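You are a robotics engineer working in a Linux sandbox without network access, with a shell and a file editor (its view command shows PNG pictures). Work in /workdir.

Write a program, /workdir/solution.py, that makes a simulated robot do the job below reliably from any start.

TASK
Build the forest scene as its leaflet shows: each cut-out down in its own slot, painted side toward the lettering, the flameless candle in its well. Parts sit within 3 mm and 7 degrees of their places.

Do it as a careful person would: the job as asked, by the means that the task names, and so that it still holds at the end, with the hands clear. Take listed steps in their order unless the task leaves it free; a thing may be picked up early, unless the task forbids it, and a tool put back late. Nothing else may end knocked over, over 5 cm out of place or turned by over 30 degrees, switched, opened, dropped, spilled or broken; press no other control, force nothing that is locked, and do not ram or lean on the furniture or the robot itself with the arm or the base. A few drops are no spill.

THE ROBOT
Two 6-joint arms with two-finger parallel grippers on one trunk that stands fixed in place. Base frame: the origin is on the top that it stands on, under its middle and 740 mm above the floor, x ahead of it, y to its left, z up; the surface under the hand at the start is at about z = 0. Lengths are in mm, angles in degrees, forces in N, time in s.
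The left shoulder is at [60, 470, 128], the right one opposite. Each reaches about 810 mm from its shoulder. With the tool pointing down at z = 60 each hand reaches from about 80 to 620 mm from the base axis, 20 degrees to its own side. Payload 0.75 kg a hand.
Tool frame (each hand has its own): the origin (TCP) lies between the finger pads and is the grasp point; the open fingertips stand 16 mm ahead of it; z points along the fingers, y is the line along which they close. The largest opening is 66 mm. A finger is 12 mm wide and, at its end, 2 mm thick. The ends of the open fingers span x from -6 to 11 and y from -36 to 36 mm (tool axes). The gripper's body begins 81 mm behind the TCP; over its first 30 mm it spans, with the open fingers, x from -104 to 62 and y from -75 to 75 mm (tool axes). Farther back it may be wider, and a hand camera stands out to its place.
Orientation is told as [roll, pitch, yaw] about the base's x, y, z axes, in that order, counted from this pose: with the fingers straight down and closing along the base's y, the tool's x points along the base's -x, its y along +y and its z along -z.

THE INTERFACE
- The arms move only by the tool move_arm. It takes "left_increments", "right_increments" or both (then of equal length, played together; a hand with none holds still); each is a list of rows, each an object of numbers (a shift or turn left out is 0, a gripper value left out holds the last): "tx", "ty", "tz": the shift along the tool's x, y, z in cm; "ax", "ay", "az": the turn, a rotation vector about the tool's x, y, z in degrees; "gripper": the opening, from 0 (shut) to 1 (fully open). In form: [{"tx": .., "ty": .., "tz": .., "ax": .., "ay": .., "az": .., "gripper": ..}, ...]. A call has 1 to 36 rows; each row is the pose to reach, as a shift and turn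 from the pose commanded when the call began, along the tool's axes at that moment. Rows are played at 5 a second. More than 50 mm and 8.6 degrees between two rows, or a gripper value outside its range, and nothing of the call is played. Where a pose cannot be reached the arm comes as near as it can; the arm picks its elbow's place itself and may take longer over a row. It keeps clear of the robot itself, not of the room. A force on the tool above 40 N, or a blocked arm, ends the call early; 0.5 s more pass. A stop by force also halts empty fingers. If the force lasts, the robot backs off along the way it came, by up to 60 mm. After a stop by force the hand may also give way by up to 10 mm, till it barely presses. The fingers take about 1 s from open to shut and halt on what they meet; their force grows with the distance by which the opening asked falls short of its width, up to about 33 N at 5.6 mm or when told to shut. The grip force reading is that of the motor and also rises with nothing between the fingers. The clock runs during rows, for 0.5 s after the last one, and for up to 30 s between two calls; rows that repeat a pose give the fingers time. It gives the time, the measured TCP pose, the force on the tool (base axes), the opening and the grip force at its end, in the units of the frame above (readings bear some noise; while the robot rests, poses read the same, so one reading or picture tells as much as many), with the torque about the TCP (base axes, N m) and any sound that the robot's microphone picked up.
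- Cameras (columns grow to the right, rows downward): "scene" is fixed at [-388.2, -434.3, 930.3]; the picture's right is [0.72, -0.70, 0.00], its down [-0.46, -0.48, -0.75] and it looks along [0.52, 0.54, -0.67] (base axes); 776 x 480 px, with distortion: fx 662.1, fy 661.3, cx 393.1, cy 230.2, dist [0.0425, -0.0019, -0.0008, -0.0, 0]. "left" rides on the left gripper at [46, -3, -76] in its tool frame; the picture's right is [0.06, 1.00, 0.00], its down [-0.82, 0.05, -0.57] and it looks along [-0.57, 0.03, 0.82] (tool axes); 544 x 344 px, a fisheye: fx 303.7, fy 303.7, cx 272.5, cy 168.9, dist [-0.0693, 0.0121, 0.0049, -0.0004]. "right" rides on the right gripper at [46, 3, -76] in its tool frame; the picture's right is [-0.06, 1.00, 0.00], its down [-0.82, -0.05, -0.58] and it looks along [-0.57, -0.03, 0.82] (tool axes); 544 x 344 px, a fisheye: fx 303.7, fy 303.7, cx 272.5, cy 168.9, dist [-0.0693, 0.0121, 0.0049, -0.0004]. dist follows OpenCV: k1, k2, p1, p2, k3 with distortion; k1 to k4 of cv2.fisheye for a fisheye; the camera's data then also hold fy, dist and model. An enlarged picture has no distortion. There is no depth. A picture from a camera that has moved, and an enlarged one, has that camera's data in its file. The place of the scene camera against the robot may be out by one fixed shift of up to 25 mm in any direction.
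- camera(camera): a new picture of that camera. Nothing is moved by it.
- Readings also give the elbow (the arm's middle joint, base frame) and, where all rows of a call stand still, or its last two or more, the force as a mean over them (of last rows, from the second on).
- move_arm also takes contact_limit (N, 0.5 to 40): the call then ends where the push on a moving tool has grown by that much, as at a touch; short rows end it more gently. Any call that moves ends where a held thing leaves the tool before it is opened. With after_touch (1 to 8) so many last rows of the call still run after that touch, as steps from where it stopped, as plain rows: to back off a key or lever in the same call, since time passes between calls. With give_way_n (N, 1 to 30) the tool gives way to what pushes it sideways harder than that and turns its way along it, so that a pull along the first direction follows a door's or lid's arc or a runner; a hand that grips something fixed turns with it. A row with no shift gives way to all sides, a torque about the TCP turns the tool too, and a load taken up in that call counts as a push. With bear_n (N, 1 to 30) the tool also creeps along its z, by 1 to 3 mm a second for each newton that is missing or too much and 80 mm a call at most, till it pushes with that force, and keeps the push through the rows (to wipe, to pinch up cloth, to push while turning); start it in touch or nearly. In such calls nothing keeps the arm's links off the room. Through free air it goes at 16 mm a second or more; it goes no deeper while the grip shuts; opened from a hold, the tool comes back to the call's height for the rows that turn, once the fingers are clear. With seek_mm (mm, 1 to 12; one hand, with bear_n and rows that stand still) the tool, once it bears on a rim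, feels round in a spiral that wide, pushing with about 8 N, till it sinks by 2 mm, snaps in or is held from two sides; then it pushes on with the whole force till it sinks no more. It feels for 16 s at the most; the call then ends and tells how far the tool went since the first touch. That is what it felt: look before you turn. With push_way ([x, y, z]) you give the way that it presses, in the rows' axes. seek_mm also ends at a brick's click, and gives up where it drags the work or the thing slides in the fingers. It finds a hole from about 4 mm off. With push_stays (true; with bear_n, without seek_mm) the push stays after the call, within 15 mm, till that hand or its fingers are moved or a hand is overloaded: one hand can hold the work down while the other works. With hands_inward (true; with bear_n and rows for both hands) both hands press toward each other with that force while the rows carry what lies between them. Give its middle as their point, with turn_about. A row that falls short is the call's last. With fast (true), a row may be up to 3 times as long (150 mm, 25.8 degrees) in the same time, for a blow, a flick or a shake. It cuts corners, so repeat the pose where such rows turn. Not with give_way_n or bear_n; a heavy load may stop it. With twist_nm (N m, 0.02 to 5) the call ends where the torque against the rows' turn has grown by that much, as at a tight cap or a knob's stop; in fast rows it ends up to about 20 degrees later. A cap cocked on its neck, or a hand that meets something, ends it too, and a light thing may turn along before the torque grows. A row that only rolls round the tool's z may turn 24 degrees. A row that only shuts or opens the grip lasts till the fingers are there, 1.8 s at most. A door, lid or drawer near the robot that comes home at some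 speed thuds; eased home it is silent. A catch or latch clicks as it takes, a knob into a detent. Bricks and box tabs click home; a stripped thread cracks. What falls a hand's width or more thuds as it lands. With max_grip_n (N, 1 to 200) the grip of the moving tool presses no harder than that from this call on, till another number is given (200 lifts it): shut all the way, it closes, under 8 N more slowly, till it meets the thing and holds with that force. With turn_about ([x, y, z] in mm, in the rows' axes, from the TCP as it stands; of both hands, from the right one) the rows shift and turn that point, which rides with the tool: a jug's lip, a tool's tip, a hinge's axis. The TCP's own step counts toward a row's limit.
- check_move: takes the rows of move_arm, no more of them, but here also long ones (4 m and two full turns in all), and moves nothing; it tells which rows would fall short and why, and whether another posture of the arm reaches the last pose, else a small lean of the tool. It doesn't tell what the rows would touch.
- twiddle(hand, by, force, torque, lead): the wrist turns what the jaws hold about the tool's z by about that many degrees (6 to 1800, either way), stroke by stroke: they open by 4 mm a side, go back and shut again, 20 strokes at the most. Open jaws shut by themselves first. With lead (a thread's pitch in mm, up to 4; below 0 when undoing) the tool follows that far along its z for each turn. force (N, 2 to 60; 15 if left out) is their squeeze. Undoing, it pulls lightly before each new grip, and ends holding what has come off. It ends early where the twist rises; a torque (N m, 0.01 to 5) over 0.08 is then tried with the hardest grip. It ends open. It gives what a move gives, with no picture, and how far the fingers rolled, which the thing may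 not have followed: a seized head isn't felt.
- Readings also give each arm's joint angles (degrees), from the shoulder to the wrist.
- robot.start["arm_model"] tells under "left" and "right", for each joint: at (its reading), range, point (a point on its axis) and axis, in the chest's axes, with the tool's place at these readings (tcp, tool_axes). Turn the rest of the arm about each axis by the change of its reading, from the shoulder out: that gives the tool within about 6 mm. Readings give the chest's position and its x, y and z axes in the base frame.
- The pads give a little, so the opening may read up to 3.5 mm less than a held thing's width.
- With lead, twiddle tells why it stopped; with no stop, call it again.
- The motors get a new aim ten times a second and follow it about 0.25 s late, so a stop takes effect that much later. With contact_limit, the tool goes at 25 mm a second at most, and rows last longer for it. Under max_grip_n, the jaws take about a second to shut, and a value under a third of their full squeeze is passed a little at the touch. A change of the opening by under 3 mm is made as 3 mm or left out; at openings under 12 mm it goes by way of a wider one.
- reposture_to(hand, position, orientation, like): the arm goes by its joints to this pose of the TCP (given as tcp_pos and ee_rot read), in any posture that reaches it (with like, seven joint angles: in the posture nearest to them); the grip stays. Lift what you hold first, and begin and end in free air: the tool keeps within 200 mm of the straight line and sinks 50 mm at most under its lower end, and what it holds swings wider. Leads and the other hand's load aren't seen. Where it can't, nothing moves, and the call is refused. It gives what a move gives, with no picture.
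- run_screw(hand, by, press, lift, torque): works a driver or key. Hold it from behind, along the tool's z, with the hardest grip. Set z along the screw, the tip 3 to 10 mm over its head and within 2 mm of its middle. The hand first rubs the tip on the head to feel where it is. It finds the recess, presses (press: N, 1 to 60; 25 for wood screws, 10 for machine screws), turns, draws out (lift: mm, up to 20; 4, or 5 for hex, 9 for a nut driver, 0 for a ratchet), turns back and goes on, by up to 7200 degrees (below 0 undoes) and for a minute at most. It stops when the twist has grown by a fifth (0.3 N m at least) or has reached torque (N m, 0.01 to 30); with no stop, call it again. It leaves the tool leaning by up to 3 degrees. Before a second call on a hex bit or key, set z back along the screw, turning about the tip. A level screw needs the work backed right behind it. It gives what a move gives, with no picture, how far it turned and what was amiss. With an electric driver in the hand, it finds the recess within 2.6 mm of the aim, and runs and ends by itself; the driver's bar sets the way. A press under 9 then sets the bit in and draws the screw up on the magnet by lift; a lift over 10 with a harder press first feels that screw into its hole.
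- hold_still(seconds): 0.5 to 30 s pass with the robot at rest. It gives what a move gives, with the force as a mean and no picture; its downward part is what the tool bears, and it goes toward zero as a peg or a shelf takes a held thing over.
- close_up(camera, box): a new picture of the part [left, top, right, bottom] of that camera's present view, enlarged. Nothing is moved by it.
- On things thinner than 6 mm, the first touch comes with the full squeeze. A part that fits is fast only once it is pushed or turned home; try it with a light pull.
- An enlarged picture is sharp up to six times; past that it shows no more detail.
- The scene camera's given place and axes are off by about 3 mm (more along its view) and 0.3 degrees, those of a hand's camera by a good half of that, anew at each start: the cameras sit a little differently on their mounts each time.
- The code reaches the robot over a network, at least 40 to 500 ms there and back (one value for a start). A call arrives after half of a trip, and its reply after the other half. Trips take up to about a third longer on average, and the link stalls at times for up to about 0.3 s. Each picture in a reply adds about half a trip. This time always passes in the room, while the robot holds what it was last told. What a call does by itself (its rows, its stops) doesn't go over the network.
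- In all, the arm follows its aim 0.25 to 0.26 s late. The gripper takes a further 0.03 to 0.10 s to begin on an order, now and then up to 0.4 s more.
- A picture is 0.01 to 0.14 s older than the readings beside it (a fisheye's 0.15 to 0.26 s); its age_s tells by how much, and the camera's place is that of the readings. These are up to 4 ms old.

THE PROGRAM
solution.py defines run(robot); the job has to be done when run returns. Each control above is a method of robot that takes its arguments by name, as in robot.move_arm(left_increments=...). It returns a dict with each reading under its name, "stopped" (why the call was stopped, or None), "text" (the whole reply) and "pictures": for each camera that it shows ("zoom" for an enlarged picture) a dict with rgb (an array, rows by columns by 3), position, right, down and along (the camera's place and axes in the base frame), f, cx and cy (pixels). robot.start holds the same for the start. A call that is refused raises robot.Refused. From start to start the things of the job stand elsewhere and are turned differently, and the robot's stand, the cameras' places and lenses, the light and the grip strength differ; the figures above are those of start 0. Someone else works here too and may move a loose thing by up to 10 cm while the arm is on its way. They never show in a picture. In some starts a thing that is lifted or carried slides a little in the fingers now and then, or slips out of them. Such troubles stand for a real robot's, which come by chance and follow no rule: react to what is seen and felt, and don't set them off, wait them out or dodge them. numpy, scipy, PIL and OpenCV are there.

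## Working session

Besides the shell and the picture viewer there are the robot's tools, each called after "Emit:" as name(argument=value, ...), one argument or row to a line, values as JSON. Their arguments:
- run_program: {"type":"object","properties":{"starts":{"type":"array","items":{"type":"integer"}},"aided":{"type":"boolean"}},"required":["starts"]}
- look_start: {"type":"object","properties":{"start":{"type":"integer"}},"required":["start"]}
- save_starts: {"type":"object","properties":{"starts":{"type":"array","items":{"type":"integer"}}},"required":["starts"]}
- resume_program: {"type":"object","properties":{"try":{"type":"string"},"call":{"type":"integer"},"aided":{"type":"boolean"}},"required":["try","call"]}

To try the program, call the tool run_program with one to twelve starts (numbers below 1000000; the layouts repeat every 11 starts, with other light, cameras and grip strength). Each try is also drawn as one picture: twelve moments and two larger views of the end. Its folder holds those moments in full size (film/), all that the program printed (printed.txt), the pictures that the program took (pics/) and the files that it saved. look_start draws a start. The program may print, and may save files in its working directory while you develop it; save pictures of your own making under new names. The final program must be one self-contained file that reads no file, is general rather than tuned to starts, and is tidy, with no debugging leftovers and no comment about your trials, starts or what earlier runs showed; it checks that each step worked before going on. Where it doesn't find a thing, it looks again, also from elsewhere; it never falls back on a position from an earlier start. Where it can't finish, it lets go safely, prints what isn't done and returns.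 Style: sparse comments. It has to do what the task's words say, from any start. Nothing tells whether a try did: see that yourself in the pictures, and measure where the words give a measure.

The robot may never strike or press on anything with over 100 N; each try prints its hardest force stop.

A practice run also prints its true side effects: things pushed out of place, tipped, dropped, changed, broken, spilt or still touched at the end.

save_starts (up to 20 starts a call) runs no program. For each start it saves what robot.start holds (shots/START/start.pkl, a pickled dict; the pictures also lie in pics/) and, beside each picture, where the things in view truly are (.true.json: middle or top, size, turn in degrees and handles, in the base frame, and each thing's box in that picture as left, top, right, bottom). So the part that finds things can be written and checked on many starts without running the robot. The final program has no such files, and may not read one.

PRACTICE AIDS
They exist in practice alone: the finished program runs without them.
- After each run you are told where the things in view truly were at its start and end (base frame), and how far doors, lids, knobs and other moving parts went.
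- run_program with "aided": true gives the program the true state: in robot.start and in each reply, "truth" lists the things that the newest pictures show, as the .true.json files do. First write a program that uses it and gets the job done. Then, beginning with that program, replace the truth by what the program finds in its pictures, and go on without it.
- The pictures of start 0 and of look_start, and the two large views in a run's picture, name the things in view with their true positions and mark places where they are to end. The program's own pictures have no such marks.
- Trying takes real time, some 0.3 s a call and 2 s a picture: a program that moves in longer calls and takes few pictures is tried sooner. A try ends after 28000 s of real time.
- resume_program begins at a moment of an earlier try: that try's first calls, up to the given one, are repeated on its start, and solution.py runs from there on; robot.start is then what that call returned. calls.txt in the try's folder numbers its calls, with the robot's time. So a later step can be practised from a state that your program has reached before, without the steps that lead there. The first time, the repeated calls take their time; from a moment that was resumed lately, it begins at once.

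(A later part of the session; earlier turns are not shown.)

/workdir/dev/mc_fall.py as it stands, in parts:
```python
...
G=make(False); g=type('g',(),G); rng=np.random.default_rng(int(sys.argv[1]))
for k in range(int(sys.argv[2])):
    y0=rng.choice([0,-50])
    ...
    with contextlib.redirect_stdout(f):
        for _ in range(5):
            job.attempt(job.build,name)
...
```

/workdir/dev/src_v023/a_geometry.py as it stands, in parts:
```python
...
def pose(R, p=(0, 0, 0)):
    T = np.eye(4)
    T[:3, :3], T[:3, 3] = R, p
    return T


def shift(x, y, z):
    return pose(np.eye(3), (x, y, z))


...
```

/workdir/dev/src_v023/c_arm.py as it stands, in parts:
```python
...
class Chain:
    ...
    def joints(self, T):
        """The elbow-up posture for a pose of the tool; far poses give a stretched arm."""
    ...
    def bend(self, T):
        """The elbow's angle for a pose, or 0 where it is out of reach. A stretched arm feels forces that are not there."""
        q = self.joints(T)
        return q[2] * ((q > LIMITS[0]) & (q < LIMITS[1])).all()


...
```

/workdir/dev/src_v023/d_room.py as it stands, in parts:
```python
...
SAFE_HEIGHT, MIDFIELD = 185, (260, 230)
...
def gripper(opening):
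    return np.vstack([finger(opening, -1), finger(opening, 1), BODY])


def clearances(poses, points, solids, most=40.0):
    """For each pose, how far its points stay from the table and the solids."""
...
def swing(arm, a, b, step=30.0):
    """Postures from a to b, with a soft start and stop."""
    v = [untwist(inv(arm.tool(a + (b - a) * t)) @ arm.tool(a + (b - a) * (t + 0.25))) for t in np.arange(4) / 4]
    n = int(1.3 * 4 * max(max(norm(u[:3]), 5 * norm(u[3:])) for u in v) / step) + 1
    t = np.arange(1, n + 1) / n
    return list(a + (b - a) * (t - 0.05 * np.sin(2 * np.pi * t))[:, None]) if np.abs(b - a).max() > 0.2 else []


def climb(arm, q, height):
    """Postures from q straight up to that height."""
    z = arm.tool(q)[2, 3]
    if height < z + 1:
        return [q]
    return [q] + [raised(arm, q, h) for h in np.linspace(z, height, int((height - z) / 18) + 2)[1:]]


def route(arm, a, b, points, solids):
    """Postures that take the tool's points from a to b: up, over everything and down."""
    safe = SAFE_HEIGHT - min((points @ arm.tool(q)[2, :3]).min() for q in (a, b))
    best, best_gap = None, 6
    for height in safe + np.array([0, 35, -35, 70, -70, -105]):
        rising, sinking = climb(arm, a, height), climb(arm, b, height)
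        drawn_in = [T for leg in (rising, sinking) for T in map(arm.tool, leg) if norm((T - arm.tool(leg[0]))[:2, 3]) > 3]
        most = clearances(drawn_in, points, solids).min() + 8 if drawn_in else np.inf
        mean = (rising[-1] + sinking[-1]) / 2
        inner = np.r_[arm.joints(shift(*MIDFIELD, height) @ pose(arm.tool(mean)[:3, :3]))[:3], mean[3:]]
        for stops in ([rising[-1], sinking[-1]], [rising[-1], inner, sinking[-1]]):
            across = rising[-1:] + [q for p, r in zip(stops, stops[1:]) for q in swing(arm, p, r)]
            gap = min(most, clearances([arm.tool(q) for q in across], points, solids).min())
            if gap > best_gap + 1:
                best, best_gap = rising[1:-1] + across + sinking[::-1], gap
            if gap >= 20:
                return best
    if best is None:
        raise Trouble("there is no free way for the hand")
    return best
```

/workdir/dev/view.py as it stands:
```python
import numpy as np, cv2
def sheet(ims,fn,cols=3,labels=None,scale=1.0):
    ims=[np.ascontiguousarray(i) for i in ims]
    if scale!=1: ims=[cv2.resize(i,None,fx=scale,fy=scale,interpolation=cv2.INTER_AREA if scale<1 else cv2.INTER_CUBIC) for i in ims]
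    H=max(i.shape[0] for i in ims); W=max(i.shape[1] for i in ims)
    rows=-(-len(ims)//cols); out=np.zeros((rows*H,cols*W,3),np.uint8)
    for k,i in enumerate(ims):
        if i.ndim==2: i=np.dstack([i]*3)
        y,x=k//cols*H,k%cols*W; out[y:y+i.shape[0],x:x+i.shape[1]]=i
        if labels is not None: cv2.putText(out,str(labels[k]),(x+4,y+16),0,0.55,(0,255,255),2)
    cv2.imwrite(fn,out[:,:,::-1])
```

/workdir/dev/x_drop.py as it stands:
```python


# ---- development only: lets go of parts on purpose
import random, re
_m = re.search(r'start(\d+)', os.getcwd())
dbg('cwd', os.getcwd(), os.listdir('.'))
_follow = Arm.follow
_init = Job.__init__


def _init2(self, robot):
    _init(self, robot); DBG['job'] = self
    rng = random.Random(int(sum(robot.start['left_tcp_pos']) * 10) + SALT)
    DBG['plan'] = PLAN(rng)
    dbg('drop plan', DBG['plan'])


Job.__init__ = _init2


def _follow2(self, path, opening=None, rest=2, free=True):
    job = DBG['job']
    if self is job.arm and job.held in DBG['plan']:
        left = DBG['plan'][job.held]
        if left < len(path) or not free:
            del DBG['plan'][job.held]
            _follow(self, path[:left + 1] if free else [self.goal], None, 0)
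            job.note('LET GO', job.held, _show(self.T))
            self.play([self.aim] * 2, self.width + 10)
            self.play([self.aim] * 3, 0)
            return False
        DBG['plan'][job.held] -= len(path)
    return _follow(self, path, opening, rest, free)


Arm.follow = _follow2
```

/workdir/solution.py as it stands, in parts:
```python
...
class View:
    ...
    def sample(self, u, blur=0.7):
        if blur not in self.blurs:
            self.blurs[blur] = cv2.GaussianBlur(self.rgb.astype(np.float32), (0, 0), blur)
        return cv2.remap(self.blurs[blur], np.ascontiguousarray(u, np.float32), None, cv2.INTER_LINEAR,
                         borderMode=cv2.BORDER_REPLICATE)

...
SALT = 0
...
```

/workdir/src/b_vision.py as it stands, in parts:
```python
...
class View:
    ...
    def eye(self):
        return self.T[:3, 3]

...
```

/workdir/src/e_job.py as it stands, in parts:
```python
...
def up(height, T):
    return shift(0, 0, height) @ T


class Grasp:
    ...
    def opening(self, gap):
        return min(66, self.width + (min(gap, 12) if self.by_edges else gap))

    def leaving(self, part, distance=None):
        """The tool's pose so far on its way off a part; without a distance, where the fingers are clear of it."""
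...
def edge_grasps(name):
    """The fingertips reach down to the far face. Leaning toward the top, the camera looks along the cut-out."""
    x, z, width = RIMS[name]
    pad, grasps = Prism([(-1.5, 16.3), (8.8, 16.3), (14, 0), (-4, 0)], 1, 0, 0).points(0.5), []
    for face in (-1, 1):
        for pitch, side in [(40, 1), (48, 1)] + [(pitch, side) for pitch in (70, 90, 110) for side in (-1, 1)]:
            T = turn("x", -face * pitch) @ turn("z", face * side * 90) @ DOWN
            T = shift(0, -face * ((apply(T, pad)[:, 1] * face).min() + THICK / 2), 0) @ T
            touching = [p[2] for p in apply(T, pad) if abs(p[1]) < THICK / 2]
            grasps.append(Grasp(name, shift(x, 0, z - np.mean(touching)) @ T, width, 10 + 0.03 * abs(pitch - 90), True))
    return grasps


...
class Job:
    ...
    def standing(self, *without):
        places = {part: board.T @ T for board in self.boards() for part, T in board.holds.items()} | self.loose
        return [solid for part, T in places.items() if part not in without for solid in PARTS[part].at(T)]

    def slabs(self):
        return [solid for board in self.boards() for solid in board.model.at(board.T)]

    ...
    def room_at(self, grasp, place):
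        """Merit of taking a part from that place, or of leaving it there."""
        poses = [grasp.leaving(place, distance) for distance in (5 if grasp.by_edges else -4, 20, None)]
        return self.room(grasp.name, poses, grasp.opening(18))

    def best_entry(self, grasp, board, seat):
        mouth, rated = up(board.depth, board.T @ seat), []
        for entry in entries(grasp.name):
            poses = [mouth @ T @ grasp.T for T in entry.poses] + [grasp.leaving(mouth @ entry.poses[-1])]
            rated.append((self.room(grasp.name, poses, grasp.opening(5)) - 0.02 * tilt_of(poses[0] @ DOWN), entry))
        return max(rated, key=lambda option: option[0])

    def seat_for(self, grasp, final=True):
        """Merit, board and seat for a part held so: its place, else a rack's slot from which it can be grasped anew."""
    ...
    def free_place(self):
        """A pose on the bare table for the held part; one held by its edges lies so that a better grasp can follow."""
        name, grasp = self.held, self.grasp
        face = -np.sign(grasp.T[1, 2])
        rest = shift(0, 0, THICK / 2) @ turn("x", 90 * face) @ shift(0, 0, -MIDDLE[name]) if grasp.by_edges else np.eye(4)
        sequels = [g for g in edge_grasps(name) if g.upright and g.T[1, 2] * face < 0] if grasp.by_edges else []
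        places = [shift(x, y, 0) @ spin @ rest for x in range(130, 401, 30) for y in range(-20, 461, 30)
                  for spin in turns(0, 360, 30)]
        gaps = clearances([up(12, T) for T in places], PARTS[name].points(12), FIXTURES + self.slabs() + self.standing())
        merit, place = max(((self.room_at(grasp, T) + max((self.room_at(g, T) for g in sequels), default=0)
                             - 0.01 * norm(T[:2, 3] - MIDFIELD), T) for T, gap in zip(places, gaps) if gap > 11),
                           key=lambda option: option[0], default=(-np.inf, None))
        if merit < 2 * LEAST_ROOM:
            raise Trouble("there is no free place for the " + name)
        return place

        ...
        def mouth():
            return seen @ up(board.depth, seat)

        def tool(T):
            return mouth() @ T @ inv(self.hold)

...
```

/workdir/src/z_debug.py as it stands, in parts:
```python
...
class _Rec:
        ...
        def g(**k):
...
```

```bash
cd /workdir && cat > /tmp/t3.py <<'EOF'
src=open('/workdir/dev/mc_fall.py').read()
src=src.replace("for _ in range(5):","for _ in range(1):")
src+='''
    np.set_printoptions(precision=1,suppress=True,linewidth=200)
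    T=job.loose[name]; print(b,c,y0,T[:3,3],T[:3,2])
    for gr in g.edge_grasps(name):
        if gr.upright:
            print(round(job.room_at(gr,T),1),job.seat_for(gr)[0])
            if job.room_at(gr,T)>-6:
              for x in (-30,30):
                bd=job.racks[0]
                for W in (np.eye(4),g.HALF_TURN):
                    S=bd.seats['mountain']@g.shift(x,0,0)@W
                    m,e=job.best_entry(gr,bd,S); mouth=g.up(bd.depth,bd.T@S)
                    poses=[mouth@P@gr.T for P in e.poses]+[gr.leaving(mouth@e.poses[-1])]
                    print('   ',x,round(m,1),g.clearances(poses,g.gripper(gr.opening(5)),g.FIXTURES+job.standing('cabin'),12), g.clearances(poses,g.gripper(gr.opening(5)),job.slabs(),3).min().round(1),[round(job.arm.bend(P)) for P in poses])
'''
exec(src)
EOF
timeout 200 python3 /tmp/t3.py 1 30 0; timeout 200 python3 /tmp/t3.py 1 30 11
```

```text
1 0 cabin    [259  46] z16 face -1 FAIL pinch(E90) set_down cpu 3 ['']
(127.72332834652023, np.float64(181.05222236362465), 173.06539192844593) (398.88058616249816, 197.89917157129616) 0 [271. 220.   3.] [ 1. -0.  0.]
-30.3 -35
2.9 -35
    -30 -inf [12.  12.  12.  12.   9.1  9.  12.  11.   8.3 -2.7] 2.3 [0, 0, 0, 0, 0, 0, 0, 0, 0, 0]
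    -30 -inf [-55.7 -65.9 -72.5 -75.5 -73.2 -73.8 -73.8 -73.8 -73.8 -75.4] 3.0 [0, 81, 83, 84, 84, 85, 84, 86, 86, 72]
    30 -13.5 [12.  12.  10.9  1.3 -2.5 -2.5 -2.5 -2.5 -2.5 -0.8] 2.3 [142, 147, 150, 151, 152, 152, 151, 155, 156, 162]
    30 -inf [-55.5 -65.9 -72.5 -75.5 -73.2 -73.8 -73.8 -73.8 -73.8 -75.4] 3.0 [0, 77, 79, 80, 81, 81, 80, 83, 83, 69]
-inf -35
-inf -35
1 11 cabin    [361 266] z0 face  1 FAIL pinch(E90) set_down cpu 2 ['']
(149.4316200160992, np.float64(174.08302720968655), 44.31376465989578) (264.55327896065546, -132.25934495966555) 0 [276.2 230.5   3. ] [0.9 0.5 0. ]
-inf 6.38108426849451
-inf -35
-8.9 -35
2.9 -35
    -30 -inf [-55.7 -65.9 -72.5 -75.5 -73.5 -73.8 -73.8 -73.8 -73.8 -75.4] 3.0 [0, 82, 84, 85, 86, 86, 86, 86, 86, 72]
    -30 -inf [12.  12.  12.  11.1  7.9  7.1  2.7  6.4  8.3 -2.7] 2.3 [147, 152, 155, 157, 158, 158, 158, 0, 0, 0]
    30 -inf [-55.7 -65.9 -72.5 -75.5 -73.2 -73.8 -73.8 -73.8 -73.8 -75.4] 3.0 [0, 81, 83, 83, 84, 84, 85, 83, 83, 69]
    30 -13.5 [12.  12.  10.9  1.3 -2.5 -2.5 -2.5 -2.5 -2.5 -0.8] 2.3 [142, 147, 150, 151, 152, 152, 151, 155, 156, 162]
```

```bash
cd /workdir && python3 - <<'EOF'
p='src/e_job.py'; s=open(p).read()
s=s.replace("""        sequels = [g for g in edge_grasps(name) if g.upright and g.T[1, 2] * face < 0] if grasp.by_edges else []
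""","""        sequels = [g for g in edge_grasps(name) if g.T[1, 2] * face < 0 and self.seat_for(g)[1]] if grasp.by_edges else []
""")
s=s.replace("[(40, 1), (48, 1)] + [(pitch, side) for pitch in (70, 90, 110)","[(37, 1), (43, 1), (49, 1)] + [(pitch, side) for pitch in (70, 90, 110)")
open(p,'w').write(s)
EOF
timeout 200 python3 dev/mc_fall.py 2 30 11 2>&1 | tail -12; (ulimit -v 3000000; export OMP_NUM_THREADS=1 OPENBLAS_NUM_THREADS=1; timeout 500 python3 dev/mc_fall.py 1 30 > /tmp/mc1.txt 2>&1 & timeout 500 python3 dev/mc_fall.py 2 30 > /tmp/mc2.txt 2>&1; wait); cat /tmp/mc1.txt /tmp/mc2.txt | grep -c OK;  cat /tmp/mc1.txt /tmp/mc2.txt | grep -v "OK.*\[''\]" | cut -c1-150
```

```text
    job.attempt(job.build,name)
    ~~~~~~~~~~~^^^^^^^^^^^^^^^^
  File "/workdir/dev/mc_fall.py", line 26, in <lambda>
    if len(sys.argv)>3: job.attempt=lambda f,*a: f(*a)
                                                 ~^^^^
  File "sol", line 1407, in build
  File "sol", line 1370, in review
  File "sol", line 1064, in find_board
  File "sol", line 1028, in view_from_above
  File "sol", line 1016, in travel
  File "sol", line 864, in route
replay.Trouble: there is no free way for the hand
55
1 8 mountain [163 155] z30 face -1 FAIL pinch(E90) cpu 2 ['Trouble: there is no free place for the mountain']
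1 22 fir      [150  55] z0 face -1 FAIL cpu 1 ['Trouble: there is no room to grasp the fir']
1 26 moose    [344 345] z16 face -1 OK  pinch(E49) put-base pinch(F9) cpu 2 ['Trouble: there is no free way for the hand']
2 0 forest   [297 169] z0 face  1 FAIL cpu 1 ['Trouble: there is no room to grasp the forest']
2 11 moose    [339 140] z0 face -1 FAIL pinch(E90) set_down pinch(E43) put-base cpu 9 ['Trouble: there is no free way for the hand']
2 14 moose    [153 292] z0 face  1 FAIL cpu 2 ['Trouble: there is no room to grasp the moose']
```

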